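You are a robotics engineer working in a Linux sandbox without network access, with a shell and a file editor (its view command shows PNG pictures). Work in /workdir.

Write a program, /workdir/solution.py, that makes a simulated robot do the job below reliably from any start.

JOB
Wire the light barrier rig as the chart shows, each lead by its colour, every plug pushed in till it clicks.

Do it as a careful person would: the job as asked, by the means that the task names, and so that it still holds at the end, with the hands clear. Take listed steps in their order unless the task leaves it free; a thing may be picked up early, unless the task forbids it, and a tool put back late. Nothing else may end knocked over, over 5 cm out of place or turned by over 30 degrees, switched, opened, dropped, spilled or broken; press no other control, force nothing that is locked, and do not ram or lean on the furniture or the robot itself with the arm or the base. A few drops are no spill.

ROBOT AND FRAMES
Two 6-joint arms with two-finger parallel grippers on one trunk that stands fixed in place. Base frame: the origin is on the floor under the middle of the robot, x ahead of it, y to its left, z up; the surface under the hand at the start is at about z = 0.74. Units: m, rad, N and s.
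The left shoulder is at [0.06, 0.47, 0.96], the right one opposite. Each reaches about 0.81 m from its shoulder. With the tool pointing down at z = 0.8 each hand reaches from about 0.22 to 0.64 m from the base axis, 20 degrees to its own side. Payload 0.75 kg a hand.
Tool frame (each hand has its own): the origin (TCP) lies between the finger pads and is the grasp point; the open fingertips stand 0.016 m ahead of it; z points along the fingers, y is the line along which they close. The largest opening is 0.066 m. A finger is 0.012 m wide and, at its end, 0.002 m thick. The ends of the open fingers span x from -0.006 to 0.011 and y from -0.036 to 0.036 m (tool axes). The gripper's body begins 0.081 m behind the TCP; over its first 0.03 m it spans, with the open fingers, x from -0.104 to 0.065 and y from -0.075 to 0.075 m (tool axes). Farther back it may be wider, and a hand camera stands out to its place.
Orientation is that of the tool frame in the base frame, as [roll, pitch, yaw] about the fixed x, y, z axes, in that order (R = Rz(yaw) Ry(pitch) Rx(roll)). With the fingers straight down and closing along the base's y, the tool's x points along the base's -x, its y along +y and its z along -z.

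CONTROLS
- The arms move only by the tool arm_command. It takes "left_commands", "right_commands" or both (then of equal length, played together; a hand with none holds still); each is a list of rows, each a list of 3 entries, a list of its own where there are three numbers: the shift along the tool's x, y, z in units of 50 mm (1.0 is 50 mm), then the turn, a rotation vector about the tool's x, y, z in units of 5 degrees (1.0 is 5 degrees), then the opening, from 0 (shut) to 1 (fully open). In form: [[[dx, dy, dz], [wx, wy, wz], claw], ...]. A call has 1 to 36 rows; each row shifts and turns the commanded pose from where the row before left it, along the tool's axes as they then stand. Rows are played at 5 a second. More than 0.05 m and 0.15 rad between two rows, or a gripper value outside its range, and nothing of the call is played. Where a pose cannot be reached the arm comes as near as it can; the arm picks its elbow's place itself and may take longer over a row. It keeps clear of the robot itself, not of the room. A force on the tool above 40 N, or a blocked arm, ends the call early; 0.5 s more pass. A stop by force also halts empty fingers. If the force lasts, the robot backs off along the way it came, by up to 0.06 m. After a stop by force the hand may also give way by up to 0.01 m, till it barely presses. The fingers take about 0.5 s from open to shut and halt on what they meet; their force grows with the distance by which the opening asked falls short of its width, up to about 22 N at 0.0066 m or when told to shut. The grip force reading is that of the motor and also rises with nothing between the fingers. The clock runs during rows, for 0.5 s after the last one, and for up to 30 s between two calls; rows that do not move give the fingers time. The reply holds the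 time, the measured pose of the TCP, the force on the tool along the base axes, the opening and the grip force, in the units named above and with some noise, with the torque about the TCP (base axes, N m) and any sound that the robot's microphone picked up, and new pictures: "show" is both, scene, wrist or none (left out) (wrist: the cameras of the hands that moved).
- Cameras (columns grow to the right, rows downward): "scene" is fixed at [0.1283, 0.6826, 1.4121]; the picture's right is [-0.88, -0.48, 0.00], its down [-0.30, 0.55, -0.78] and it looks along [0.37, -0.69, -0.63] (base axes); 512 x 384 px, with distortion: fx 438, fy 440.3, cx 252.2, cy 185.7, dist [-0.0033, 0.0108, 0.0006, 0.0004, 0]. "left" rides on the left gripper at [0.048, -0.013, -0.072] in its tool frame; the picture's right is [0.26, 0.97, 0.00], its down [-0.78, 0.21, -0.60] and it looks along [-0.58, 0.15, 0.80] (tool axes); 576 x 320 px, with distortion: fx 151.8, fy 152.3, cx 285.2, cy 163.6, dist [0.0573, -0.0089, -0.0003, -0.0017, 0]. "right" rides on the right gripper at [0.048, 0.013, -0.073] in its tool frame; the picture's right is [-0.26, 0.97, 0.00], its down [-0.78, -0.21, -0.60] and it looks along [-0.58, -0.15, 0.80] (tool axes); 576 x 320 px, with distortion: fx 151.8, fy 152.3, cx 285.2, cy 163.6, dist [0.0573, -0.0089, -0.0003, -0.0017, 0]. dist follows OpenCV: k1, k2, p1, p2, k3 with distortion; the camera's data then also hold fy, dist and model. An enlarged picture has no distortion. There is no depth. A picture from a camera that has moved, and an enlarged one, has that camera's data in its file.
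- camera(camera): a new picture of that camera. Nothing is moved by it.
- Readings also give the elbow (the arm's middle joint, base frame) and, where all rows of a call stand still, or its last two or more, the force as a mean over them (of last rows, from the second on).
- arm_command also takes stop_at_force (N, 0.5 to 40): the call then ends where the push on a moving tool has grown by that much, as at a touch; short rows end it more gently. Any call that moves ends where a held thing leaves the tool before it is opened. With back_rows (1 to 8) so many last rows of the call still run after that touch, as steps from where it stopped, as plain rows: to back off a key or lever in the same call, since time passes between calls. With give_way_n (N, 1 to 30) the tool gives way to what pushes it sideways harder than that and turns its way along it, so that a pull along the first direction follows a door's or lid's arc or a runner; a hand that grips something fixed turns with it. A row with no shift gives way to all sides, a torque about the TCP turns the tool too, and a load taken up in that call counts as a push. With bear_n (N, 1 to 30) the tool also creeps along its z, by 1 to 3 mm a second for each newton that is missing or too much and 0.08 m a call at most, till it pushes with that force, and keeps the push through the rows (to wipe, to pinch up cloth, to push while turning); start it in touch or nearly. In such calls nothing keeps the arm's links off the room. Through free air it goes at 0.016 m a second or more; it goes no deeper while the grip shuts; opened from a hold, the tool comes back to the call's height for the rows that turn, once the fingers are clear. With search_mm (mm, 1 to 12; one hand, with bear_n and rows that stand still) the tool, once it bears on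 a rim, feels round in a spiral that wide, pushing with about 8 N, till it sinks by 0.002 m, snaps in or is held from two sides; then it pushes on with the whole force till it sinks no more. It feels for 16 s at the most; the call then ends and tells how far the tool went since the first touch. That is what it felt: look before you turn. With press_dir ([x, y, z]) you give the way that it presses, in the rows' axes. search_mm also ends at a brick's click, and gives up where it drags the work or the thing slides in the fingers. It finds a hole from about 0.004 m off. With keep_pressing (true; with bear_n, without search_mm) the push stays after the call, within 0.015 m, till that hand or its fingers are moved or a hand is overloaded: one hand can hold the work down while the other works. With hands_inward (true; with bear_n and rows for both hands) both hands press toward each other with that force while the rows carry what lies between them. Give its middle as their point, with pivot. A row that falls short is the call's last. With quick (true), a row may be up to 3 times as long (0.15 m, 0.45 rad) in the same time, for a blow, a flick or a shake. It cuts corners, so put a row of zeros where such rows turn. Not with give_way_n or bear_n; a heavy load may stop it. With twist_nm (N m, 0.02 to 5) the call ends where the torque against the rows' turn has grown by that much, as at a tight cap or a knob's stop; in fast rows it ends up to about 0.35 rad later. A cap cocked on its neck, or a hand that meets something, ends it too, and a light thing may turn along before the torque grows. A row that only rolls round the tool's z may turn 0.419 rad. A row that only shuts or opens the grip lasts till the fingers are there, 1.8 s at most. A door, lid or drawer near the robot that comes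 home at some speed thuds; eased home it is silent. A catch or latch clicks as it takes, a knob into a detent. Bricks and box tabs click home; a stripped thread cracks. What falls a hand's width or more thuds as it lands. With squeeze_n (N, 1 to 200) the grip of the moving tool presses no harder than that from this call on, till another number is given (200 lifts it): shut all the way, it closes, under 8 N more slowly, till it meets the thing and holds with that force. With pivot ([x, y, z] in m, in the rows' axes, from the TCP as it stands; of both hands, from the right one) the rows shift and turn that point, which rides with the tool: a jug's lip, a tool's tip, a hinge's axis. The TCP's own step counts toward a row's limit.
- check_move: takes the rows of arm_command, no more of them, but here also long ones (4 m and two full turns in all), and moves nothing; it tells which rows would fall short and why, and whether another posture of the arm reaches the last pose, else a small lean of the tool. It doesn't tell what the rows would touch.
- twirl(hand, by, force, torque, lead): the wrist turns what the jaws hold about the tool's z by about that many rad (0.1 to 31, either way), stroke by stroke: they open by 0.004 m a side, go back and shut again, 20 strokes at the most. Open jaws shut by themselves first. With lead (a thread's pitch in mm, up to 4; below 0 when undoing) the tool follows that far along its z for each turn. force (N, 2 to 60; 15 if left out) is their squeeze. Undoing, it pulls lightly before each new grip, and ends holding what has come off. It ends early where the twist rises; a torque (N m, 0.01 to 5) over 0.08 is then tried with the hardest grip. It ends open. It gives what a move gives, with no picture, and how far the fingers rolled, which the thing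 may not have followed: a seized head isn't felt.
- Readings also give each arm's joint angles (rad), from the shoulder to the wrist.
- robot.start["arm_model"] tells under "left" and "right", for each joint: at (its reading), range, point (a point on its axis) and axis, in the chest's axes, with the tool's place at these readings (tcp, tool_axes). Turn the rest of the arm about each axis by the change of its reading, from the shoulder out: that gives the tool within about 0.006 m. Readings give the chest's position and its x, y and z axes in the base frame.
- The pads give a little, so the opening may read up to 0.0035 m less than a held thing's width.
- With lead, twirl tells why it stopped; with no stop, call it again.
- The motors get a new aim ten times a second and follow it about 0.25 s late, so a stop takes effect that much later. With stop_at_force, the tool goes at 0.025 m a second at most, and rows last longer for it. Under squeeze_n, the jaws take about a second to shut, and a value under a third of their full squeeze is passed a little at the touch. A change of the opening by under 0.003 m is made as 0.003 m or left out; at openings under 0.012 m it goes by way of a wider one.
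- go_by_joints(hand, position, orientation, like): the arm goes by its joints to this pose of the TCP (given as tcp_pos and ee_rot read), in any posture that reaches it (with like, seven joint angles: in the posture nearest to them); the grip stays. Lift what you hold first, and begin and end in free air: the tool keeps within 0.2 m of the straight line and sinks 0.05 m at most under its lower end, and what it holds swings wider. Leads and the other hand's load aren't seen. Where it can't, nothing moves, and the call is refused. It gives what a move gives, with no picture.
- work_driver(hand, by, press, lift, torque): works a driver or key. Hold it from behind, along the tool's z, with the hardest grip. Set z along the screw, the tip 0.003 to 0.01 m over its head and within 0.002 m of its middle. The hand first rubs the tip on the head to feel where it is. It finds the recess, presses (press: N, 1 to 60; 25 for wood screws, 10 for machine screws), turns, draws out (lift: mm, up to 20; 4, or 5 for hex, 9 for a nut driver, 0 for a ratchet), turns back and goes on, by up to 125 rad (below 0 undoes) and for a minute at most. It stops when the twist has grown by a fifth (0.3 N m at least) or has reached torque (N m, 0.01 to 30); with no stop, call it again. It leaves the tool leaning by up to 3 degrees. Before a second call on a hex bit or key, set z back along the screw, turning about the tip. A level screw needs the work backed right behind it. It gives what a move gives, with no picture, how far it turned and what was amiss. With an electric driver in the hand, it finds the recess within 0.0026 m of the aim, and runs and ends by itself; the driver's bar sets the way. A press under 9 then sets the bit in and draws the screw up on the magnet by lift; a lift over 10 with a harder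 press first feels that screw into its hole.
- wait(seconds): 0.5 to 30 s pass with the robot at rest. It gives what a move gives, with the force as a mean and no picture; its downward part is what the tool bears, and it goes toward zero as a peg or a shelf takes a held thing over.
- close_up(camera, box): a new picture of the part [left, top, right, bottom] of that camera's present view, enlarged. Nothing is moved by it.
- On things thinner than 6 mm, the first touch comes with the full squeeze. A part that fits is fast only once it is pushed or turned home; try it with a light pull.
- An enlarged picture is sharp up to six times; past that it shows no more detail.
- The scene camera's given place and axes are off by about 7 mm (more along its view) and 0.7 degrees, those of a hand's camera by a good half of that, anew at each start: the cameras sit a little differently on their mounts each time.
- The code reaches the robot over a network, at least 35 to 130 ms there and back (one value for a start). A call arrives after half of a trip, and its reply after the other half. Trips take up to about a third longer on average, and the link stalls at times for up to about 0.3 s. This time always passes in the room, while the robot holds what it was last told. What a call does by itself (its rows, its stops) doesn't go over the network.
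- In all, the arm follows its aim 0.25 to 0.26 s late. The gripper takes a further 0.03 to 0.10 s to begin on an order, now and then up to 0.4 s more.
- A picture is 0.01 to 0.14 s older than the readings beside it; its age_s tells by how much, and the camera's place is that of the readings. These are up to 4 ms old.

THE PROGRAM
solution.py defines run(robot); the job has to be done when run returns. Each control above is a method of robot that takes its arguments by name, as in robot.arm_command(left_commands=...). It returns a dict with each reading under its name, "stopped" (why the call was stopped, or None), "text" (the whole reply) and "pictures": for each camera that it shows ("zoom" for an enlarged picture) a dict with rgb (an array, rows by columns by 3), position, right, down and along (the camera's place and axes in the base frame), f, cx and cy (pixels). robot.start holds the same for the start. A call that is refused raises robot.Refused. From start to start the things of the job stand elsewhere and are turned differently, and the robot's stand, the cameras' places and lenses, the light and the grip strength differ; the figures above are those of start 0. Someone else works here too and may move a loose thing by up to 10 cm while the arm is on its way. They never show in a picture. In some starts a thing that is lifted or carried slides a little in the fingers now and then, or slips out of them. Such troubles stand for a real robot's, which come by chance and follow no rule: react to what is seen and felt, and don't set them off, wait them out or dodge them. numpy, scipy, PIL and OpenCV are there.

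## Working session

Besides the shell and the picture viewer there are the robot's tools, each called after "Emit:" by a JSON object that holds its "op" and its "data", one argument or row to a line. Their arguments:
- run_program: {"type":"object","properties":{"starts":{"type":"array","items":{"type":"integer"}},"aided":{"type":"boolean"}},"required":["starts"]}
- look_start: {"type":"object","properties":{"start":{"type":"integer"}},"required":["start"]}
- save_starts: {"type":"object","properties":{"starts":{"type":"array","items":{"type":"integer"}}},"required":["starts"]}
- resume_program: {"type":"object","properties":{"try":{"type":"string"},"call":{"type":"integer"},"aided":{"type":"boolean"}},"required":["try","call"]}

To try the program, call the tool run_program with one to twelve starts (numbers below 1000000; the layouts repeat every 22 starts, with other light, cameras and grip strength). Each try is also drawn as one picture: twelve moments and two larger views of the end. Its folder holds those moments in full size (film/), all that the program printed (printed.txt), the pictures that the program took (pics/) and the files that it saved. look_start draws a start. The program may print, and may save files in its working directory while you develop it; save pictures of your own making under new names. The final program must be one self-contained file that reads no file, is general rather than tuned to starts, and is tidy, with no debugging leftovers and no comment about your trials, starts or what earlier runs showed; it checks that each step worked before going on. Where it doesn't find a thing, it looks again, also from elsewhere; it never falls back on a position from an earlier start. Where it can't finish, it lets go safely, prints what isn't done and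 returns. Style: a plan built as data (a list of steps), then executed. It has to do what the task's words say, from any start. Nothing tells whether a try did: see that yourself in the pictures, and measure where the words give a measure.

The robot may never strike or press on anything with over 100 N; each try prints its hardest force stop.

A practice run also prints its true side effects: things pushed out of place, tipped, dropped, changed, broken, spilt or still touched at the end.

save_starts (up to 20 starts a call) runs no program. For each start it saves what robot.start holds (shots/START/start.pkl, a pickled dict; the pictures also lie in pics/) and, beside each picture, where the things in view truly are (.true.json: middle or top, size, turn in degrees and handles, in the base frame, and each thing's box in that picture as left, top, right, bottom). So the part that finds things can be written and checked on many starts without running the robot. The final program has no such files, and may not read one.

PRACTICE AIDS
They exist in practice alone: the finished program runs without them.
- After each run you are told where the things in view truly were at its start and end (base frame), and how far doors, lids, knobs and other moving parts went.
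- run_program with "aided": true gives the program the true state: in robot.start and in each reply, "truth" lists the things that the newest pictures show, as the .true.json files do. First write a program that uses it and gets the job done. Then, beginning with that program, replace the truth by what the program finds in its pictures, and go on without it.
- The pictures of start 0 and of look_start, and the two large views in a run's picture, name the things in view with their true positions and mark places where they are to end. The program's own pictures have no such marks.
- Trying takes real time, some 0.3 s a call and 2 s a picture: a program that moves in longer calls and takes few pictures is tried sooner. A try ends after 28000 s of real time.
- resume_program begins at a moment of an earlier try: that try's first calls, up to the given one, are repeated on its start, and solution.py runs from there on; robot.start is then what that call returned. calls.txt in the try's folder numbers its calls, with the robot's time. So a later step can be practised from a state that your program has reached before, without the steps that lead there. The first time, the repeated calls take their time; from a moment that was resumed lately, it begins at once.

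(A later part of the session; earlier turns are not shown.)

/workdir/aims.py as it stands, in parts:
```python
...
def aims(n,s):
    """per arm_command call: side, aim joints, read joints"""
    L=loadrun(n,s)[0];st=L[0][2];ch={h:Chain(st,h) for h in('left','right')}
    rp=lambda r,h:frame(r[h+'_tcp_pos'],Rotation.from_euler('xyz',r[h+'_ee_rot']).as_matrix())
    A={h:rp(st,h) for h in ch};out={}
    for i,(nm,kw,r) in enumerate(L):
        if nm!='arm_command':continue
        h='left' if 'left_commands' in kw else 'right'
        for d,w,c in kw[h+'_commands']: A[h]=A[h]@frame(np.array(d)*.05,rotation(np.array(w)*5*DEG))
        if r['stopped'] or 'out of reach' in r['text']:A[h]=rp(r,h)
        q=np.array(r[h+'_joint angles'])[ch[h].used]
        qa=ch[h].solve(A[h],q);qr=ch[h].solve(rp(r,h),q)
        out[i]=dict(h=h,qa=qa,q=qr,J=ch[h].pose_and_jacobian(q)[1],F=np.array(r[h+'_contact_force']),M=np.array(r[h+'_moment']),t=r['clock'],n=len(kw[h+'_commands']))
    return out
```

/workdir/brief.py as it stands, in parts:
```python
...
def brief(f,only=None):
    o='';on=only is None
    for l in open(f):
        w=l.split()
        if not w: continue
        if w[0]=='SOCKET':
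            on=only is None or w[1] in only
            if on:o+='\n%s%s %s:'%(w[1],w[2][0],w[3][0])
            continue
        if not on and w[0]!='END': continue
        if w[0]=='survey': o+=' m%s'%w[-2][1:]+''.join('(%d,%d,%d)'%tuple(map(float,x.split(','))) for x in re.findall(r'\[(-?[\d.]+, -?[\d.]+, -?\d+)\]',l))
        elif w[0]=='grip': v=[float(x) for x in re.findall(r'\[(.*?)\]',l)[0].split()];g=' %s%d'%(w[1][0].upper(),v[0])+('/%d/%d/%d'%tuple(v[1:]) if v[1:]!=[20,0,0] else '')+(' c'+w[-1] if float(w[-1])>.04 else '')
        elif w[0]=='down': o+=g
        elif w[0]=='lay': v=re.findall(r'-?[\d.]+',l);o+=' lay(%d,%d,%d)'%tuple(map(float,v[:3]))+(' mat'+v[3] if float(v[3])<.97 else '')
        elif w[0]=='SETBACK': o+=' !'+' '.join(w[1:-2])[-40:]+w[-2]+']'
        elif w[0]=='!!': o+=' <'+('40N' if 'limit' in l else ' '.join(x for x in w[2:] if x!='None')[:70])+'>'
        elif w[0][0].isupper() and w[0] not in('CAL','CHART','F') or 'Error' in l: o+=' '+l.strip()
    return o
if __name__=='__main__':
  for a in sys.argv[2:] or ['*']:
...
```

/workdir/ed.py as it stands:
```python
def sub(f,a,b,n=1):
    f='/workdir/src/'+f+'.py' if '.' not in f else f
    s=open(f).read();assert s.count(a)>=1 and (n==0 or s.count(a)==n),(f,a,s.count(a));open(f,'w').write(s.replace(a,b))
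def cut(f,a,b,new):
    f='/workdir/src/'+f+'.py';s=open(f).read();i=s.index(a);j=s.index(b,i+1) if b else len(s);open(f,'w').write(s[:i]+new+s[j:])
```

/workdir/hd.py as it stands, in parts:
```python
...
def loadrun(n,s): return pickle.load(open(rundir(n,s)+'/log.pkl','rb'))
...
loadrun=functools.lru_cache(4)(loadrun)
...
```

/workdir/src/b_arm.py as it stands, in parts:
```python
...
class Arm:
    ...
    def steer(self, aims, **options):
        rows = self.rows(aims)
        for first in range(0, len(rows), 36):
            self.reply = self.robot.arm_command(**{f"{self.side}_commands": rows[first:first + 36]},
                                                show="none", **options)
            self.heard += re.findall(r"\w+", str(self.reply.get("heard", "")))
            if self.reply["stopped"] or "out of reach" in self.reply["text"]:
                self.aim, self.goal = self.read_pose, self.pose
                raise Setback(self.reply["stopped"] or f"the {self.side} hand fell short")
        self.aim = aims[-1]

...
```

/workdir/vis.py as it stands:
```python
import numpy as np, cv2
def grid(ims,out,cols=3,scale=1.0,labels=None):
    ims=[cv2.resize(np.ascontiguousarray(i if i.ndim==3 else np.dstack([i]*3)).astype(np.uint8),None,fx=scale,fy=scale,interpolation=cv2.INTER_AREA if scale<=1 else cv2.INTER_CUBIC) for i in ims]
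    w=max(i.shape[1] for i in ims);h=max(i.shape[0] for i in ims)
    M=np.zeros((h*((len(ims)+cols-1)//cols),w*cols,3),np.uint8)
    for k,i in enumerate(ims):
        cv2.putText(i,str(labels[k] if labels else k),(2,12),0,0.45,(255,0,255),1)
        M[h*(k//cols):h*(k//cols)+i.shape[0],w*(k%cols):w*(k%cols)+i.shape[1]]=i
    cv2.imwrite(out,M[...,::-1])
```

Emit:
{"op": "run_program", "data": {
  "starts": [0,1,2,3,4,5,6,7,8,19,20,21],
  "aided": true
}}

```text
start 0: the program ran to its end; ended at 621 s after 540 calls; force stops 0; side effects: none; picture: runs/020_start0/film.png
truly, at the start (base frame, m): yellow lead middle [0.324, 0.308, 0.743]; yellow plug middle [0.316, 0.149, 0.747], turned 178.0 degrees; yellow plug middle [0.362, 0.153, 0.747], turned 16.0 degrees; orange lead middle [0.36, -0.143, 0.748]; orange plug middle [0.373, 0.012, 0.747], turned 164.0 degrees; orange plug middle [0.418, 0.004, 0.747], turned -7.0 degrees; black lead middle [0.468, 0.329, 0.743]; black plug middle [0.477, 0.169, 0.747], turned 180.0 degrees; black plug middle [0.522, 0.179, 0.747], turned -176.0 degrees; purple lead middle [0.415, -0.232, 0.743]; purple plug middle [0.32, -0.104, 0.747], turned -158.0 degrees; purple plug middle [0.36, -0.082, 0.747], turned 36.0 degrees
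truly, at the end (base frame, m): yellow lead middle [0.408, 0.179, 0.755]; yellow plug middle [0.545, 0.034, 0.776], turned 88.0 degrees; yellow plug middle [0.545, 0.325, 0.776], turned -81.0 degrees; orange lead middle [0.429, 0.068, 0.772]; orange plug middle [0.545, 0.082, 0.776], turned -88.0 degrees; orange plug middle [0.544, 0.204, 0.775], turned -85.0 degrees; black lead middle [0.461, -0.06, 0.777]; black plug middle [0.545, -0.185, 0.777], turned 96.0 degrees; black plug middle [0.545, -0.062, 0.776], turned 90.0 degrees; purple lead middle [0.431, -0.119, 0.763]; purple plug middle [0.545, -0.014, 0.776], turned 88.0 degrees; purple plug middle [0.545, -0.304, 0.776], turned 86.0 degrees

start 1: the program ran to its end; ended at 957 s after 838 calls; force stops 2, the hardest at 40 N; side effects: none; picture: runs/020_start1/film.png
truly, at the start (base frame, m): yellow lead middle [0.246, 0.323, 0.743]; yellow plug middle [0.284, 0.167, 0.747], turned -163.0 degrees; yellow plug middle [0.327, 0.185, 0.747], turned 32.0 degrees; orange lead middle [0.357, -0.259, 0.744]; orange plug middle [0.425, -0.113, 0.748], turned 164.0 degrees; orange plug middle [0.452, -0.135, 0.748], turned -35.0 degrees; black lead middle [0.431, 0.205, 0.743]; black plug middle [0.437, 0.045, 0.747], turned 179.0 degrees; black plug middle [0.482, 0.053, 0.747], turned -178.0 degrees; purple lead middle [0.363, -0.114, 0.743]; purple plug middle [0.274, 0.019, 0.747], turned -160.0 degrees; purple plug middle [0.316, 0.039, 0.747], turned -155.0 degrees; wiring chart middle [0.743, -0.01, 0.873], turned -79.0 degrees
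truly, at the end (base frame, m): yellow lead middle [0.357, 0.177, 0.753]; yellow plug middle [0.495, 0.035, 0.775], turned -101.0 degrees; yellow plug middle [0.494, 0.325, 0.776], turned -91.0 degrees; orange lead middle [0.463, 0.086, 0.808]; orange plug middle [0.495, 0.204, 0.777], turned -89.0 degrees; orange plug middle [0.494, 0.083, 0.774], turned -85.0 degrees; black lead middle [0.344, 0.024, 0.751]; black plug middle [0.495, -0.062, 0.776], turned -92.0 degrees; black plug middle [0.487, 0.033, 0.747], turned -127.0 degrees; purple lead middle [0.443, -0.091, 0.795]; purple plug middle [0.493, -0.014, 0.775], turned 83.0 degrees; purple plug middle [0.492, -0.303, 0.776], turned 88.0 degrees

start 2: the program ran to its end; ended at 579 s after 537 calls; force stops 0; side effects: none; picture: runs/020_start2/film.png
truly, at the start (base frame, m): yellow lead middle [0.274, 0.247, 0.743]; yellow plug middle [0.266, 0.087, 0.747], turned 178.0 degrees; yellow plug middle [0.312, 0.091, 0.747], turned 15.0 degrees; orange lead middle [0.311, -0.272, 0.745]; orange plug middle [0.38, -0.125, 0.747], turned -33.0 degrees; orange plug middle [0.417, -0.154, 0.747], turned -35.0 degrees; black lead middle [0.339, 0.178, 0.743]; black plug middle [0.369, 0.019, 0.747], turned -161.0 degrees; black plug middle [0.405, 0.047, 0.747], turned -145.0 degrees; purple lead middle [0.298, -0.263, 0.744]; purple plug middle [0.276, -0.099, 0.747], turned 12.0 degrees; purple plug middle [0.317, -0.111, 0.747], turned 6.0 degrees
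truly, at the end (base frame, m): yellow lead middle [0.381, 0.179, 0.756]; yellow plug middle [0.494, 0.325, 0.777], turned -73.0 degrees; yellow plug middle [0.495, 0.034, 0.774], turned 151.0 degrees; orange lead middle [0.38, 0.074, 0.766]; orange plug middle [0.495, 0.081, 0.777], turned 90.0 degrees; orange plug middle [0.493, 0.203, 0.776], turned 94.0 degrees; black lead middle [0.359, -0.069, 0.756]; black plug middle [0.495, -0.185, 0.776], turned -95.0 degrees; black plug middle [0.495, -0.062, 0.776], turned 98.0 degrees; purple lead middle [0.359, -0.139, 0.754]; purple plug middle [0.495, -0.014, 0.776], turned -85.0 degrees; purple plug middle [0.495, -0.304, 0.776], turned -158.0 degrees

start 3: the program ran to its end; ended at 773 s after 718 calls; force stops 0; side effects: none; picture: runs/020_start3/film.png
truly, at the start (base frame, m): yellow lead middle [0.274, 0.339, 0.743]; yellow plug middle [0.211, 0.192, 0.747], turned 157.0 degrees; yellow plug middle [0.256, 0.18, 0.747], turned -5.0 degrees; orange lead middle [0.41, -0.189, 0.743]; orange plug middle [0.32, -0.064, 0.747], turned -150.0 degrees; orange plug middle [0.357, -0.038, 0.747], turned 38.0 degrees; black lead middle [0.428, 0.305, 0.743]; black plug middle [0.359, 0.166, 0.747], turned 139.0 degrees; black plug middle [0.399, 0.145, 0.747], turned 150.0 degrees; purple lead middle [0.28, -0.297, 0.743]; purple plug middle [0.237, -0.143, 0.747], turned 32.0 degrees; wiring chart middle [0.668, -0.07, 0.873], turned -90.0 degrees
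truly, at the end (base frame, m): yellow lead middle [0.312, 0.19, 0.757]; yellow plug middle [0.445, 0.034, 0.776], turned -125.0 degrees; yellow plug middle [0.445, 0.325, 0.776], turned -90.0 degrees; orange lead middle [0.303, 0.13, 0.756]; orange plug middle [0.445, 0.082, 0.776], turned 88.0 degrees; orange plug middle [0.445, 0.205, 0.776], turned -93.0 degrees; black lead middle [0.326, 0.066, 0.758]; black plug middle [0.16, 0.004, 0.748], turned 122.0 degrees; black plug middle [0.445, -0.062, 0.776], turned -89.0 degrees; purple lead middle [0.217, -0.302, 0.695]; purple plug middle [0.444, -0.305, 0.776], turned -91.0 degrees

start 4: the program ran to its end; ended at 497 s after 469 calls; force stops 0; side effects: none; picture: runs/020_start4/film.png
truly, at the start (base frame, m): yellow lead middle [0.235, 0.14, 0.743]; yellow plug middle [0.258, -0.018, 0.747], turned -167.0 degrees; yellow plug middle [0.302, -0.005, 0.747], turned -174.0 degrees; orange lead middle [0.363, -0.254, 0.743]; orange plug middle [0.384, -0.093, 0.747], turned 146.0 degrees; orange plug middle [0.424, -0.116, 0.747], turned -26.0 degrees; black lead middle [0.365, 0.153, 0.743]; black plug middle [0.385, -0.006, 0.747], turned -176.0 degrees; black plug middle [0.429, 0.006, 0.747], turned -172.0 degrees; purple lead middle [0.307, -0.447, 0.743]; purple plug middle [0.275, -0.291, 0.747], turned 174.0 degrees; purple plug middle [0.321, -0.288, 0.747], turned 10.0 degrees; wiring chart middle [0.723, -0.13, 0.873], turned -88.0 degrees
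truly, at the end (base frame, m): yellow lead middle [0.356, 0.075, 0.758]; yellow plug middle [0.495, -0.066, 0.776], turned -89.0 degrees; yellow plug middle [0.495, 0.225, 0.775], turned -101.0 degrees; orange lead middle [0.355, 0.026, 0.757]; orange plug middle [0.495, -0.018, 0.775], turned 62.0 degrees; orange plug middle [0.495, 0.105, 0.777], turned -92.0 degrees; black lead middle [0.394, -0.138, 0.763]; black plug middle [0.496, -0.285, 0.776], turned -90.0 degrees; black plug middle [0.495, -0.163, 0.777], turned -86.0 degrees; purple lead middle [0.38, -0.258, 0.757]; purple plug middle [0.495, -0.405, 0.777], turned 107.0 degrees; purple plug middle [0.495, -0.114, 0.776], turned 93.0 degrees

start 5: the program ran to its end; ended at 635 s after 561 calls; force stops 1, the hardest at 40 N; side effects: none; picture: runs/020_start5/film.png
truly, at the start (base frame, m): yellow lead middle [0.296, 0.335, 0.744]; yellow plug middle [0.324, 0.178, 0.747], turned -167.0 degrees; yellow plug middle [0.368, 0.192, 0.747], turned 140.0 degrees; orange lead middle [0.402, -0.197, 0.743]; orange plug middle [0.446, -0.043, 0.747], turned 146.0 degrees; orange plug middle [0.487, -0.062, 0.747], turned 143.0 degrees; black lead middle [0.353, 0.224, 0.743]; black plug middle [0.377, 0.065, 0.747], turned 180.0 degrees; black plug middle [0.421, 0.079, 0.747], turned -174.0 degrees; purple lead middle [0.367, -0.316, 0.744]; purple plug middle [0.318, -0.163, 0.747], turned 150.0 degrees; purple plug middle [0.365, -0.157, 0.747], turned 13.0 degrees
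truly, at the end (base frame, m): yellow lead middle [0.408, 0.181, 0.754]; yellow plug middle [0.544, 0.035, 0.775], turned 95.0 degrees; yellow plug middle [0.545, 0.325, 0.776], turned -97.0 degrees; orange lead middle [0.438, 0.085, 0.763]; black lead middle [0.359, -0.04, 0.749]; black plug middle [0.545, -0.062, 0.776], turned -91.0 degrees; black plug middle [0.452, 0.091, 0.748], turned 127.0 degrees; purple lead middle [0.413, -0.137, 0.755]; purple plug middle [0.545, -0.014, 0.776], turned 88.0 degrees; purple plug middle [0.545, -0.305, 0.776], turned 6.0 degrees

start 6: the program ran to its end; ended at 680 s after 605 calls; force stops 0; side effects: none; picture: runs/020_start6/film.png
truly, at the start (base frame, m): yellow lead middle [0.358, 0.191, 0.743]; yellow plug middle [0.3, 0.043, 0.747], turned 163.0 degrees; yellow plug middle [0.344, 0.031, 0.747], turned 0.0 degrees; orange lead middle [0.357, -0.286, 0.744]; orange plug middle [0.442, -0.151, 0.747], turned -32.0 degrees; orange plug middle [0.469, -0.175, 0.747], turned 6.0 degrees; black lead middle [0.399, 0.26, 0.744]; black plug middle [0.422, 0.1, 0.747], turned 10.0 degrees; black plug middle [0.449, 0.112, 0.747], turned 12.0 degrees; purple lead middle [0.329, -0.235, 0.745]; purple plug middle [0.299, -0.077, 0.747], turned -179.0 degrees; purple plug middle [0.345, -0.077, 0.747], turned 142.0 degrees
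truly, at the end (base frame, m): yellow lead middle [0.407, 0.176, 0.753]; yellow plug middle [0.545, 0.034, 0.775], turned 94.0 degrees; yellow plug middle [0.544, 0.325, 0.776], turned 94.0 degrees; orange lead middle [0.471, 0.055, 0.773]; orange plug middle [0.545, 0.081, 0.776], turned 92.0 degrees; orange plug middle [0.545, 0.203, 0.776], turned -87.0 degrees; black lead middle [0.401, 0.031, 0.753]; black plug middle [0.545, -0.062, 0.776], turned -91.0 degrees; black plug middle [0.539, 0.012, 0.747], turned -130.0 degrees; purple lead middle [0.474, -0.088, 0.768]; purple plug middle [0.545, -0.014, 0.775], turned 86.0 degrees; purple plug middle [0.544, -0.302, 0.776], turned 88.0 degrees

start 7: the program ran to its end; ended at 864 s after 710 calls; force stops 1, the hardest at 40 N; side effects: none; picture: runs/020_start7/film.png
truly, at the start (base frame, m): yellow lead middle [0.46, 0.162, 0.743]; yellow plug middle [0.362, 0.043, 0.747], turned 149.0 degrees; yellow plug middle [0.397, 0.011, 0.747], turned -27.0 degrees; orange lead middle [0.507, -0.243, 0.743]; orange plug middle [0.445, -0.101, 0.747], turned -160.0 degrees; orange plug middle [0.486, -0.082, 0.747], turned 28.0 degrees; black lead middle [0.526, 0.303, 0.744]; black plug middle [0.47, 0.155, 0.748], turned -16.0 degrees; black plug middle [0.515, 0.141, 0.747], turned 158.0 degrees; purple lead middle [0.294, -0.255, 0.743]; purple plug middle [0.333, -0.1, 0.747], turned 151.0 degrees; purple plug middle [0.375, -0.117, 0.747], turned -16.0 degrees
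truly, at the end (base frame, m): yellow lead middle [0.408, 0.18, 0.758]; yellow plug middle [0.545, 0.324, 0.776], turned -101.0 degrees; yellow plug middle [0.545, 0.034, 0.775], turned 92.0 degrees; orange lead middle [0.473, 0.051, 0.763]; orange plug middle [0.545, 0.082, 0.776], turned -91.0 degrees; orange plug middle [0.545, 0.203, 0.776], turned -87.0 degrees; black lead middle [0.444, 0.072, 0.756]; black plug middle [0.545, -0.062, 0.776], turned -90.0 degrees; black plug middle [0.552, 0.012, 0.747], turned -161.0 degrees; purple lead middle [0.458, -0.126, 0.76]; purple plug middle [0.545, -0.304, 0.776], turned -63.0 degrees; purple plug middle [0.545, -0.014, 0.776], turned 89.0 degrees

start 8: the program ran to its end; ended at 782 s after 662 calls; force stops 0; side effects: none; picture: runs/020_start8/film.png
truly, at the start (base frame, m): yellow lead middle [0.277, 0.315, 0.743]; yellow plug middle [0.276, 0.155, 0.747], turned -179.0 degrees; yellow plug middle [0.322, 0.162, 0.747], turned 29.0 degrees; orange lead middle [0.444, -0.22, 0.743]; orange plug middle [0.427, -0.061, 0.747], turned 173.0 degrees; orange plug middle [0.473, -0.063, 0.747], turned 9.0 degrees; black lead middle [0.411, 0.415, 0.743]; black plug middle [0.481, 0.271, 0.747], turned -157.0 degrees; black plug middle [0.519, 0.297, 0.747], turned -154.0 degrees; purple lead middle [0.387, -0.079, 0.743]; purple plug middle [0.42, 0.062, 0.747], turned 176.0 degrees; purple plug middle [0.465, 0.062, 0.747], turned 6.0 degrees
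truly, at the end (base frame, m): yellow lead middle [0.422, 0.237, 0.756]; yellow plug middle [0.545, 0.133, 0.776], turned -89.0 degrees; yellow plug middle [0.545, 0.424, 0.776], turned 124.0 degrees; orange lead middle [0.461, 0.174, 0.758]; orange plug middle [0.545, 0.305, 0.777], turned -90.0 degrees; orange plug middle [0.545, 0.182, 0.777], turned -94.0 degrees; black lead middle [0.402, 0.181, 0.751]; black plug middle [0.545, 0.039, 0.777], turned -89.0 degrees; black plug middle [0.534, 0.299, 0.747], turned -95.0 degrees; purple lead middle [0.433, -0.057, 0.758]; purple plug middle [0.545, -0.205, 0.776], turned 88.0 degrees; purple plug middle [0.545, 0.086, 0.777], turned -94.0 degrees

start 19: the program ran to its end; ended at 1199 s after 995 calls; force stops 0; side effects: none; picture: runs/020_start19/film.png
truly, at the start (base frame, m): yellow lead middle [0.239, 0.301, 0.743]; yellow plug middle [0.212, 0.143, 0.747], turned 171.0 degrees; yellow plug middle [0.259, 0.142, 0.747], turned 9.0 degrees; orange lead middle [0.27, -0.149, 0.743]; orange plug middle [0.275, 0.012, 0.747], turned 144.0 degrees; orange plug middle [0.314, -0.011, 0.747], turned -27.0 degrees; black lead middle [0.434, 0.369, 0.743]; black plug middle [0.394, 0.214, 0.747], turned 162.0 degrees; black plug middle [0.44, 0.209, 0.747], turned 166.0 degrees; purple lead middle [0.225, -0.27, 0.743]; purple plug middle [0.187, -0.114, 0.747], turned 178.0 degrees; purple plug middle [0.233, -0.11, 0.747], turned 14.0 degrees; wiring chart middle [0.685, 0.093, 0.873], turned -97.0 degrees
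truly, at the end (base frame, m): yellow lead middle [0.229, 0.321, 0.749]; yellow plug middle [0.164, 0.125, 0.748], turned 167.0 degrees; yellow plug middle [0.444, 0.325, 0.776], turned -84.0 degrees; orange lead middle [0.298, 0.105, 0.757]; orange plug middle [0.445, 0.204, 0.777], turned -102.0 degrees; orange plug middle [0.445, 0.081, 0.776], turned -86.0 degrees; black lead middle [0.301, -0.108, 0.754]; black plug middle [0.445, -0.062, 0.776], turned -83.0 degrees; black plug middle [0.445, -0.185, 0.775], turned 115.0 degrees; purple lead middle [0.237, -0.314, 0.751]; purple plug middle [0.187, -0.124, 0.748], turned 19.0 degrees; purple plug middle [0.445, -0.305, 0.777], turned -100.0 degrees

start 20: the program ran to its end; ended at 1029 s after 872 calls; force stops 1, the hardest at 40 N; side effects: none; picture: runs/020_start20/film.png
truly, at the start (base frame, m): yellow lead middle [0.335, 0.34, 0.743]; yellow plug middle [0.246, 0.207, 0.747], turned 147.0 degrees; yellow plug middle [0.288, 0.188, 0.747], turned -15.0 degrees; orange lead middle [0.336, -0.233, 0.744]; orange plug middle [0.373, -0.084, 0.747], turned 157.0 degrees; orange plug middle [0.418, -0.089, 0.747], turned 151.0 degrees; black lead middle [0.454, 0.267, 0.744]; black plug middle [0.38, 0.14, 0.747], turned 143.0 degrees; black plug middle [0.419, 0.112, 0.747], turned -34.0 degrees; purple lead middle [0.263, -0.249, 0.744]; purple plug middle [0.245, -0.09, 0.747], turned 1.0 degrees; purple plug middle [0.291, -0.092, 0.747], turned -2.0 degrees; wiring chart middle [0.713, 0.196, 0.873], turned -93.0 degrees
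truly, at the end (base frame, m): yellow lead middle [0.389, 0.177, 0.752]; yellow plug middle [0.485, 0.129, 0.747], turned -74.0 degrees; yellow plug middle [0.491, 0.373, 0.775], turned -109.0 degrees; orange lead middle [0.452, -0.028, 0.755]; orange plug middle [0.63, -0.051, 0.748], turned 101.0 degrees; orange plug middle [0.494, 0.131, 0.775], turned -83.0 degrees; black lead middle [0.345, 0.071, 0.758]; black plug middle [0.495, -0.012, 0.776], turned -91.0 degrees; black plug middle [0.414, 0.01, 0.748], turned 42.0 degrees; purple lead middle [0.394, -0.08, 0.756]; purple plug middle [0.495, 0.036, 0.774], turned -77.0 degrees; purple plug middle [0.495, -0.254, 0.776], turned -91.0 degrees

start 21: the program ran to its end; ended at 733 s after 666 calls; force stops 0; side effects: none; picture: runs/020_start21/film.png
truly, at the start (base frame, m): yellow lead middle [0.244, 0.31, 0.743]; yellow plug middle [0.211, 0.154, 0.747], turned 168.0 degrees; yellow plug middle [0.257, 0.151, 0.747], turned 6.0 degrees; orange lead middle [0.469, -0.106, 0.765]; orange plug middle [0.361, 0.003, 0.747], turned -151.0 degrees; orange plug middle [0.398, 0.029, 0.747], turned 37.0 degrees; black lead middle [0.406, 0.343, 0.743]; black plug middle [0.347, 0.2, 0.747], turned 143.0 degrees; black plug middle [0.389, 0.182, 0.747], turned 154.0 degrees; purple lead middle [0.292, -0.306, 0.743]; purple plug middle [0.283, -0.147, 0.747], turned 167.0 degrees; purple plug middle [0.328, -0.151, 0.747], turned 3.0 degrees; wiring chart middle [0.656, 0.068, 0.873], turned -91.0 degrees
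truly, at the end (base frame, m): yellow lead middle [0.308, 0.214, 0.757]; yellow plug middle [0.445, 0.084, 0.776], turned 95.0 degrees; yellow plug middle [0.445, 0.375, 0.777], turned -56.0 degrees; orange lead middle [0.464, -0.031, 0.768]; orange plug middle [0.44, -0.262, 0.748], turned 145.0 degrees; orange plug middle [0.445, 0.132, 0.776], turned 90.0 degrees; black lead middle [0.324, -0.004, 0.759]; black plug middle [0.445, -0.135, 0.775], turned -95.0 degrees; black plug middle [0.445, -0.012, 0.776], turned -95.0 degrees; purple lead middle [0.309, -0.11, 0.754]; purple plug middle [0.445, 0.036, 0.776], turned 139.0 degrees; purple plug middle [0.446, -0.255, 0.776], turned -89.0 degrees
```

```bash
cd /workdir && python - <<'E'
from ed import *
sub('brief.py',"""+''.join('(%d,%d,%d)'%tuple(map(float,x.split(','))) for x in re.findall(r'\\[(-?[\\d.]+, -?[\\d.]+, -?\\d+)\\]',l))""","""+''.join('(%d,%d,%d)'%tuple(map(float,x.split(','))) for x in re.findall(r'\\[(-?[\\d.]+, -?[\\d.]+, -?\\d+)\\]',l) if only)""")
sub('brief.py',"o+=' !'+' '.join(w[1:-2])[-40:]+w[-2]+']'","o+=' !'+('' if 'stopped' in l else '_'.join(x for x in w[1:-2] if x not in('the','plug','is','it','was','can','at'))[:22])+w[-2]+']'")
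sub('brief.py',"('40N' if 'limit' in l else","('40N' if 'limit' in l else 'LOST' if 'left the tool' in l else 'BLOCKED' if 'blocked' in l else")
sub('brief.py',"w[0] not in('CAL','CHART','F')","w[0] not in('CAL','CHART','F','Could')")
sub('brief.py',"    return o\n","    if not only: o=re.sub(r'\\n(\\d\\w) \\w:( m\\d+)+ [LR][23]\\d(/20/-?8/0)? <snap>',r' \\1+',o)\n    return o\n")
E
python brief.py 20
```

```text
== 020_start0 
0y l: m87 L31 DRAW <snap>
3y l: m127 L34 DRAW <snap>
7p r: m166 R40 DRAW <snap> 4p+
2o l: m243 R31 lay(386,45,0) m266 L34 DRAW <snap>
1o l: m304 R72 c0.38 DRAW lay(386,45,0) m329 L34 DRAW <snap>
5b r: m367 L16/0/0/0 lay(356,-30,0) m390 R25 <snap>
6b r: m429 L40/20/-26/0 lay(356,-45,0) m453 !no_hand_get[456]
6b r: m465 L72 DRAW lay(356,-45,0) m490 R40 <snap> SEATED 8 END [540 t=621] real 868 cpu 35
== 020_start1 
0y l: m85 L34 DRAW <snap> 3y+
7p r: m158 R34 <LOST> ![168] 7p+ 4p+
2o l: m252 R16 c0.10 DRAW lay(364,45,0) m276 L34 DRAW <snap>
1o l: m315 m325 R31 lay(349,45,0) <BLOCKED> ![336] lay(349,45,0) <BLOCKED>
1o l: m352 L34/20/-8/0 c0.25 !socket_does_not_show[366] lay(409,120,-25)
1o l: m381 L25 c0.40 DRAW <pop> MISS MISS MISS <snap>
5b r: m454 <OUT OF REACH> !left_hand_fell_short[455]
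5b r: m464 <BLOCKED> ![466]
5b r: m475 m485 <OUT OF REACH> !left_hand_fell_short[486]
5b r: m495 m505 <OUT OF REACH> !right_hand_fell_short[506]
6b r: m515 m525 <OUT OF REACH> !right_hand_fell_short[527]
6b r: <BLOCKED> ![528]
6b r: m537 m547 <OUT OF REACH> !left_hand_fell_short[548]
6b r: m557 m567 <OUT OF REACH> !left_hand_fell_short[569] <OUT OF REACH> !left_hand_fell_short[570] EMPTY 5 EMPTY 6 EMPTY 7 EMPTY 7
7p r: m598 m608 R28 DRAW <snap>
5b r: m648 !no_hand_get[651]
5b r: m660 L72/20/17/0 c0.10 DRAW lay(394,-45,-25) m684 R40 <40N> ![710] lay(379,-105,0) EMPTY 5
5b r: m729 R40 <snap>
6b r: m766 <OUT OF REACH> !right_hand_fell_short[767]
6b r: m776 <OUT OF REACH> !right_hand_fell_short[777]
6b r: m786 m796 <OUT OF REACH> !left_hand_fell_short[797]
6b r: m806 m816 <OUT OF REACH> !left_hand_fell_short[818] <40N> ![827] EMPTY 6 HANGS 7 SEATED 7 END [838 t=957] real 1330 cpu 62
== 020_start19 
0y l: m83 L34 DRAW <snap>
3y l: m121 <OUT OF REACH> !left_hand_fell_short[122]
3y l: m131 <OUT OF REACH> !left_hand_fell_short[132]
3y l: m141 m151 <OUT OF REACH> !left_hand_fell_short[153]
3y l: m162 m172 <OUT OF REACH> !left_hand_fell_short[174]
7p r: m183 m193 <OUT OF REACH> !right_hand_fell_short[194]
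7p r: m203 m213 <OUT OF REACH> !right_hand_fell_short[215]
7p r: <BLOCKED> ![216]
7p r: m225 m235 R34/20/8/0 c0.38 DRAW <snap>
4p r: m275 <OUT OF REACH> !right_hand_fell_short[276]
4p r: m285 <OUT OF REACH> !left_hand_fell_short[287]
4p r: <OUT OF REACH> !left_hand_fell_short[288]
4p r: m297 m307 <OUT OF REACH> !right_hand_fell_short[308] 2o+
1o l: m363 L28/20/17/0 lay(338,45,0) m386 L16 lay(338,45,0) m409 L16/20/8/0 lay(338,45,0) !does_not_come_to_lie_w[423]
1o l: m432 L19/20/8/0 lay(338,45,0) m455 L19/20/8/0 lay(338,45,0) m478 L16/20/8/0 lay(338,45,0) !does_not_come_to_lie_w[492]
1o l: m501 L19/20/8/0 lay(338,45,0) m524 L22/20/8/0 lay(338,45,0) m547 L28/20/17/0 lay(338,45,0) !does_not_come_to_lie_w[561]
1o l: m570 L16/20/8/0 lay(338,45,0) m593 L19/20/8/0 lay(338,45,0) m616 L25/20/17/0 lay(338,45,0) !does_not_come_to_lie_w[630]
5b r: m639 L22/0/17/0 lay(323,15,0) m662 L22 lay(338,30,0) <LOST> ![671]
5b r: m683 L22 lay(338,30,0) m706 R31 <snap>
6b r: m742 R40 <snap> EMPTY 1 EMPTY 3 EMPTY 4
3y l: m798 m808 !no_loose_yellow_shows[808]
3y l: m817 m827 !no_loose_yellow_shows[827]
3y l: m836 m846 !no_loose_yellow_shows[846]
3y l: m855 m865 !no_loose_yellow_shows[865]
4p r: m874 <OUT OF REACH> !right_hand_fell_short[875]
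4p r: m884 <OUT OF REACH> !left_hand_fell_short[886]
4p r: m895 m905 <OUT OF REACH> !right_hand_fell_short[906]
4p r: m915 m925 <OUT OF REACH> !right_hand_fell_short[927]
1o l: <BLOCKED> ![928] 1o+ EMPTY 3 EMPTY 4 SEATED 6 END [995 t=1198] real 1297 cpu 76
== 020_start2 
0y l: m87 L34 DRAW <snap>
3y l: m126 L40 c0.24 DRAW <snap> 7p+ 4p+
2o l: m250 R34 DRAW lay(319,0,0) m274 L34/20/-8/0 <snap>
1o l: m313 L37/20/8/0 c0.05 DRAW <snap>
5b r: m351 L22 DRAW lay(319,0,0) <OUT OF REACH> !left_hand_fell_short[363] lay(319,0,0) <BLOCKED>
5b r: m377 <OUT OF REACH> !left_hand_fell_short[378]
5b r: m387 <OUT OF REACH> !right_hand_fell_short[389]
5b r: m398 m408 L16 c0.11 lay(424,-60,-25) mat0.96 m431 m441 R40 <snap>
6b r: m477 <OUT OF REACH> !right_hand_fell_short[478]
6b r: m487 R40 <snap> SEATED 8 END [537 t=579] real 790 cpu 39
== 020_start20 
0y l: m85 L34 DRAW <snap> 3y+
7p r: m162 !no_hand_get[165] 7p+
4p l: m211 R31/20/8/0 lay(379,45,0) m234 L34 DRAW <snap>
2o l: m274 R31/20/-8/0 lay(334,45,0) m298 m308 L34 <snap>
1o l: m346 m356 !no_loose_orange_shows[356]
1o l: m365 m375 !no_loose_orange_shows[375]
1o l: m384 m394 !no_loose_orange_shows[394]
1o l: m403 m413 !no_loose_orange_shows[413]
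5b r: m422 L28 lay(409,-30,0) <40N> ![433] lay(409,-30,0) <BLOCKED>
5b r: <pop> m449 L22 lay(409,-60,-25) mat0.96 m472 R31/20/8/0 <snap>
6b r: m508 !not_where_seen[511]
6b r: m521 !not_where_seen[524]
6b r: m534 m544 <OUT OF REACH> !left_hand_fell_short[545]
6b r: m554 m564 <OUT OF REACH> !right_hand_fell_short[565] EMPTY 1 EMPTY 3 EMPTY 6 EMPTY 3
3y l: m595 m605 L72 c0.29 DRAW lay(349,45,0) mat0.96 <LOST> ![616] EMPTY 3
3y l: m630 m640 !no_hand_get[643] EMPTY 3
3y l: m654 m664 !no_hand_get[664] EMPTY 3
3y l: m676 m686 !no_hand_get[686]
1o l: m695 m705 !no_loose_orange_shows[705]
1o l: m714 m724 !no_loose_orange_shows[724]
1o l: m733 m743 !no_loose_orange_shows[743]
1o l: m752 m762 !no_loose_orange_shows[762]
6b r: m771 m781 R40/20/8/0 c0.40 !fingers_did_not_close_[790]
6b r: m802 m812 <OUT OF REACH> !left_hand_fell_short[813]
6b r: m822 m832 <OUT OF REACH> !right_hand_fell_short[833]
6b r: m842 m852 <OUT OF REACH> !left_hand_fell_short[853] EMPTY 1 EMPTY 3 EMPTY 6 SEATED 5 END [872 t=1029] real 1245 cpu 75
== 020_start21 
0y l: m84 L34 DRAW <snap>
3y l: m124 L31/20/-26/0 lay(365,60,-25) m147 L34 DRAW <snap> 7p+
4p l: m234 R22 lay(335,30,0) m257 L34 <snap>
2o l: m295 R78/20/-17/0 c0.07 lay(380,-75,-25) m319 R31 DRAW lay(320,45,0) m343 m353 L34 <snap>
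1o l: m391 !no_hand_get[391]
1o l: m400 !no_hand_get[400]
1o l: m409 !no_hand_get[409]
1o l: m418 !no_hand_get[418]
5b r: m427 L22 lay(395,-45,0) m450 R40 <snap>
6b r: m487 L43 c0.21 !fingers_did_not_close_[496]
6b r: m508 L22 lay(395,-45,0) m531 R40 MISS <snap> EMPTY 1
1o l: m597 m607 !no_loose_orange_shows[607]
1o l: m616 !no_hand_get[616]
1o l: m625 !not_where_seen[628]
1o l: m637 m647 !no_loose_orange_shows[647] EMPTY 1 SEATED 7 END [666 t=733] real 920 cpu 49
== 020_start3 
0y l: m88 L34 DRAW <snap>
3y l: m128 L31/20/-26/0 lay(375,45,-25) m151 L34 <snap> 7p+
4p r: m225 m235 !no_loose_purple_shows[235]
4p r: m244 m254 !no_loose_purple_shows[254]
4p r: m263 m273 !no_loose_purple_shows[273]
4p r: m282 m292 !no_loose_purple_shows[292]
2o l: m301 R31 lay(315,45,0) <thud> m324 L34 <snap> 1o+
5b r: m400 L22/20/8/0 lay(390,-45,-25) m423 R40 <snap>
6b r: m461 m471 !no_loose_black_shows[471]
6b r: m480 m490 !no_loose_black_shows[490]
6b r: m499 m509 !no_loose_black_shows[509]
6b r: m518 m528 !no_loose_black_shows[528] EMPTY 4 EMPTY 6
4p r: m555 m565 !no_loose_purple_shows[565]
4p r: m574 m584 !no_loose_purple_shows[584]
4p r: m593 m603 !no_loose_purple_shows[603]
4p r: m612 m622 !no_loose_purple_shows[622]
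6b r: m631 m641 !no_loose_black_shows[641]
6b r: m650 m660 !no_loose_black_shows[660]
6b r: m669 m679 !no_loose_black_shows[679]
6b r: m688 m698 !no_loose_black_shows[698] EMPTY 4 EMPTY 6 SEATED 6 END [718 t=773] real 936 cpu 63
== 020_start4 
0y l: m84 L34 DRAW <snap>
3y r: m123 R40/20/-8/0 c0.05 <snap> 7p+
4p r: m199 R25 c0.16 <snap> 2o+
1o l: m272 R72/20/-17/0 c0.17 DRAW lay(399,75,25) m296 L16 DRAW lay(444,90,-25) m321 L34 DRAW <snap>
5b r: m358 L40 DRAW lay(384,-90,-25) m382 R40 <snap>
6b r: m421 R40 <snap> SEATED 8 END [469 t=497] real 651 cpu 31
== 020_start5 
0y l: m85 L37 DRAW <snap>
3y l: m125 L28 DRAW <snap> 7p+
4p r: m201 R25 DRAW <40N> ![226] lay(373,-45,0) EMPTY 4
4p r: m245 R34 DRAW <snap>
2o l: m283 R31 lay(358,45,0) m306 L34 DRAW <snap>
1o l: m344 L37 c0.14 DRAW <snap>
5b r: m382 L28 DRAW lay(358,-15,0) m406 R40 <snap>
6b r: m444 !no_hand_get[444]
6b r: m453 <OUT OF REACH> !right_hand_fell_short[454]
6b r: <BLOCKED> ![455]
6b r: m464 <OUT OF REACH> !right_hand_fell_short[465] EMPTY 6
6b r: m492 m502 !no_hand_get[502]
6b r: m511 m521 <OUT OF REACH> !right_hand_fell_short[522]
6b r: <BLOCKED> ![523]
6b r: m532 m542 !no_hand_get[542] EMPTY 6 SEATED 7 END [561 t=635] real 832 cpu 41
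== 020_start6 
0y l: m87 L34 DRAW <snap>
3y l: m126 L46 c0.50 lay(383,45,0) m149 L34 DRAW <snap>
7p r: m186 R25 DRAW <snap> 4p+
2o l: m263 R28/20/-8/0 lay(368,30,0) <LOST> ![272]
2o l: m284 R31/20/-17/0 lay(383,45,25) m307 L16 lay(353,45,0) m331 L34 <snap>
1o l: m368 R72/20/-8/0 c0.27 DRAW lay(383,45,0) m393 L34 <snap>
5b r: m430 !not_where_seen[432]
5b r: m441 L72 c0.06 DRAW lay(383,-45,0) m465 R40 <snap>
6b r: m502 !no_hand_get[502]
6b r: m511 !no_hand_get[511]
6b r: m520 !no_hand_get[520]
6b r: m529 !no_hand_get[529] EMPTY 6
6b r: m556 !no_hand_get[556]
6b r: m565 !not_where_seen[567]
6b r: m576 !no_hand_get[576]
6b r: m585 !no_hand_get[585] EMPTY 6 SEATED 7 END [605 t=680] real 885 cpu 45
== 020_start7 
0y l: m86 L34 DRAW <snap> 3y+
7p r: m162 R37 DRAW <snap>
4p r: m202 R34 DRAW <snap>
2o l: m238 R31 lay(373,45,0) m261 L34 <snap>
1o l: m300 L46/20/-8/0 c0.47 DRAW lay(373,45,0) <40N> ![310] lay(373,45,0) <pop, pop>
1o l: m325 L34 DRAW <snap>
5b r: m364 !no_hand_get[366]
5b r: m375 L22 lay(403,60,25) <LOST> ![384]
5b r: m396 L37 lay(433,-30,0) m419 R40 DRAW <snap>
6b r: m459 !not_where_seen[462]
6b r: m471 !not_where_seen[473]
6b r: m482 m492 !not_where_seen[494]
6b r: m503 m513 !not_where_seen[515] EMPTY 2 EMPTY 3 EMPTY 6 EMPTY 3
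3y l: m544 m554 L31 DRAW <snap> EMPTY 2
2o l: m594 L34/20/8/0 DRAW <snap>
6b r: m633 !not_where_seen[635]
6b r: m644 !not_where_seen[646]
6b r: m655 m665 <OUT OF REACH> !right_hand_fell_short[666]
6b r: m675 m685 !not_where_seen[689] EMPTY 6 SEATED 7 END [710 t=864] real 1088 cpu 53
== 020_start8 
0y l: m86 L34 DRAW <snap>
3y l: m126 L34 DRAW <snap> 7p+
4p l: m202 R37 lay(372,45,0) m225 L34 DRAW <snap>
2o l: m264 m274 R31 lay(372,45,0) m297 L34 <snap>
1o l: m336 L78/20/-26/0 c0.98 !fingers_did_not_close_[344]
1o l: m356 L16/20/-17/0 lay(372,45,0) m379 L34 DRAW <snap>
5b l: m417 L78 DRAW lay(372,45,0) m441 L40 <snap>
6b r: m478 !no_hand_get[480]
6b r: m489 !not_where_seen[491]
6b r: m500 m510 !not_where_seen[513]
6b r: m523 m533 !not_where_seen[536] EMPTY 6
6b r: m563 m573 !not_where_seen[575]
6b r: m584 m594 !not_where_seen[597]
6b r: m606 m616 !not_where_seen[619]
6b r: m629 m639 !not_where_seen[642] EMPTY 6 SEATED 7 END [662 t=782] real 917 cpu 52
```

```bash
cd /workdir && cat > stops.py <<'E'
from hd import *
np.set_printoptions(precision=2)
n=sys.argv[1]
for d in sorted(glob.glob(f'runs/{int(n):03d}_*')):
    s=d.split('start')[1]
    if sys.argv[2:] and s not in sys.argv[2:]: continue
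    L=loadrun(n,s)[0];k=0
    for i,(nm,kw,r) in enumerate(L):
        if nm=='arm_command' and (r['stopped'] or 'out of reach' in r['text']):
            h='left' if 'left_commands' in kw else 'right'
            t=[l for l in r['text'].splitlines() if 'out of reach' in l or 'stopped' in l]
            k+=1
            if k<8: print(s,i,h[0],len(kw[h+'_commands']),np.round(np.array(r[h+'_tcp_pos'])*1e3).astype(int),np.delete(r[h+'_joint angles'],2),re.sub(r'\((left|right) hand\)|; the commanded pose is now the measured one|\(the readings.*?\)','',' | '.join(t))[:170])
E
python stops.py 20 1 19 2 7 20 5
```

```text
1 168 r 24 [322  34 822] [ 0.99  0.78  1.21  0.35  0.99 -1.18] stopped in row 5 : the held thing left the tool
1 336 r 1 [362  21 760] [ 1.13  0.97  1.06 -0.39  1.03  1.38] right hand out of reach, approached as far as the arm can: row 1 (row 1: the arm would meet the robot's body; short by 0.004 m and 0.0 rad) | stopped in row 1 : the arm w
1 339 r 1 [358  24 762] [ 1.14  0.97  1.06 -0.39  1.03  1.38] right hand out of reach, approached as far as the arm can: row 1 (row 1: the arm would meet the robot's body; short by 0.003 m and 0.0 rad) | stopped in row 1 : the arm w
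1 455 l 22 [218 152 835] [0.98 0.52 1.71 0.25 1.38 2.41] left hand out of reach, approached as far as the arm can: row 19 (row 19: the arm would meet the robot's body; short by 0.011 m and 0.087 rad)
1 466 r 27 [204  -5 838] [1.11 0.71 1.3  0.41 1.32 2.36] right hand out of reach, approached as far as the arm can: row 25 (row 25: the arm would meet the robot's body; short by 0.016 m and 0.07 rad) | stopped in row 25 : the a
1 486 l 16 [214  75 836] [ 1.04  0.56  1.57  0.35  1.26 -0.53] left hand out of reach, approached as far as the arm can: row 13 (row 13: the arm would meet the robot's body; short by 0.009 m and 0.035 rad)
1 506 r 15 [204 -69 836] [ 1.04  0.56  1.61  0.43  1.23 -0.7 ] right hand out of reach, approached as far as the arm can: row 13 (row 13: the arm would meet the robot's body; short by 0.008 m and 0.035 rad)
19 122 l 14 [219 126 820] [ 0.98  0.41  1.89  0.36  0.99 -0.48] left hand out of reach, approached as far as the arm can: row 14 (row 14: the arm would meet the robot's body; short by 0.012 m and 0.0 rad)
19 132 l 14 [219 137 826] [ 0.97  0.38  1.92  0.35  1.   -0.46] left hand out of reach, approached as far as the arm can: row 12 (row 12: the arm would meet the robot's body; short by 0.007 m and 0.035 rad)
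19 153 l 15 [215 161 831] [ 0.94  0.3   2.03  0.36  0.96 -0.49] left hand out of reach, approached as far as the arm can: row 13 (row 13: the arm would meet the robot's body; short by 0.021 m and 0.052 rad)
19 174 l 15 [211 191 834] [ 0.82  0.29  2.1   0.48  1.04 -0.69] left hand out of reach, approached as far as the arm can: row 13 (row 13: the arm would meet the robot's body; short by 0.017 m and 0.035 rad)
19 194 r 16 [ 210 -108  837] [ 1.02  0.52  1.68  0.34  1.27 -0.72] right hand out of reach, approached as far as the arm can: row 14 (row 14: the arm would meet the robot's body; short by 0.019 m and 0.087 rad)
19 215 r 16 [ 204 -185  835] [ 0.91  0.34  1.99  0.34  1.16 -0.86] right hand out of reach, approached as far as the arm can: row 14 (row 14: the arm would meet the robot's body; short by 0.032 m and 0.105 rad)
19 216 r 16 [ 210 -185  835] [ 0.9   0.35  1.98  0.33  1.15 -0.86] stopped in row 2 : the arm was blocked (hand on the robot's body)
2 363 l 1 [329  20 762] [ 1.17  0.8   1.4  -0.47  0.89  1.49] left hand out of reach, approached as far as the arm can: row 1 (row 1: the arm would meet the robot's body; short by 0.022 m and 0.035 rad)
2 364 l 7 [331  21 812] [ 1.16  0.71  1.39 -0.45  0.98  1.44] stopped in row 6 : the arm was blocked
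2 378 l 24 [217 126 832] [1.03 0.55 1.64 0.21 1.36 2.73] left hand out of reach, approached as far as the arm can: row 22 (row 22: the arm would meet the robot's body; short by 0.013 m and 0.105 rad)
2 389 r 27 [207   7 834] [1.13 0.75 1.23 0.36 1.34 2.44] right hand out of reach, approached as far as the arm can: row 24 (row 24: the arm would meet the robot's body; short by 0.015 m and 0.052 rad)
2 478 r 21 [ 214 -156  837] [1.   0.52 1.7  0.2  1.41 2.32] right hand out of reach, approached as far as the arm can: row 18 (row 18: the arm would meet the robot's body; short by 0.013 m and 0.087 rad)
20 433 l 1 [421  -5 762] [ 1.04  1.02  0.96 -0.43  1.04  1.23] stopped in row 1 : the force on the tool passed its limit at 40 N 
20 436 l 1 [414 -10 765] [ 1.05  1.01  0.97 -0.42  1.03  1.24] stopped in row 1 : the arm was blocked
20 545 l 21 [211 166 838] [1.   0.49 1.75 0.19 1.39 2.3 ] left hand out of reach, approached as far as the arm can: row 18 (row 18: the arm would meet the robot's body; short by 0.006 m and 0.052 rad)
20 565 r 21 [ 215 -153  836] [0.99 0.53 1.7  0.22 1.41 2.41] right hand out of reach, approached as far as the arm can: row 18 (row 18: the arm would meet the robot's body; short by 0.007 m and 0.052 rad)
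20 616 l 11 [428 108 801] [ 0.92  0.71  1.44 -0.47  0.95  1.55] stopped in row 2 : the held thing left the tool
20 813 l 21 [215 172 838] [0.99 0.48 1.76 0.18 1.39 2.31] left hand out of reach, approached as far as the arm can: row 18 (row 18: the arm would meet the robot's body; short by 0.006 m and 0.052 rad)
20 833 r 21 [ 218 -146  834] [1.   0.56 1.65 0.22 1.44 2.38] right hand out of reach, approached as far as the arm can: row 18 (row 18: the arm would meet the robot's body; short by 0.013 m and 0.105 rad)
5 226 r 1 [549 -20 785] [0.72 1.02 0.93 0.13 0.68 0.67] stopped in row 1 : the force on the tool passed its limit at 40 N 
5 454 r 20 [209 -88 837] [ 0.96  0.51  1.74  0.57  1.17 -1.18] right hand out of reach, approached as far as the arm can: row 18 (row 18: the arm would meet the robot's body; short by 0.016 m and 0.087 rad)
5 455 r 19 [212 -89 835] [ 0.95  0.51  1.74  0.57  1.16 -1.18] stopped in row 2 : the arm was blocked (arm near the robot's body)
5 465 r 21 [213 -95 839] [ 0.97  0.45  1.79  0.5   1.09 -1.29] right hand out of reach, approached as far as the arm can: row 19 (row 19: the arm would meet the robot's body; short by 0.015 m and 0.087 rad)
5 522 r 20 [209 -87 835] [ 0.96  0.56  1.65  0.53  1.27 -1.21] right hand out of reach, approached as far as the arm can: row 17 (row 17: the arm would meet the robot's body; short by 0.006 m and 0.035 rad)
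5 523 r 19 [210 -88 835] [ 0.96  0.56  1.65  0.53  1.26 -1.22] stopped in row 2 : the arm was blocked (arm near the robot's body)
7 310 l 14 [406  83 827] [ 0.97  0.59  1.58 -0.51  0.77  1.52] stopped in row 12 : the force on the tool passed its limit at 40 N 
7 384 l 33 [365 149 815] [ 0.69  0.5   1.75  0.36  0.86 -1.38] stopped in row 5 : the held thing left the tool
7 666 r 24 [219  78 817] [1.23 0.98 0.81 0.16 1.38 2.91] right hand out of reach, approached as far as the arm can: row 24 (row 24: the arm would meet the robot's body; short by 0.017 m and 0.017 rad)
```

```bash
cd /workdir && ls runs/020_start19/film; python -c "
import cv2;print(cv2.imread('runs/020_start19/film.png').shape)"
```

```text
00_0s.png
01_33s.png
02_91s.png
03_136s.png
04_196s.png
05_280s.png
06_431s.png
07_603s.png
08_744s.png
09_871s.png
10_1072s.png
11_1199s.png
(1000, 1280, 3)
```

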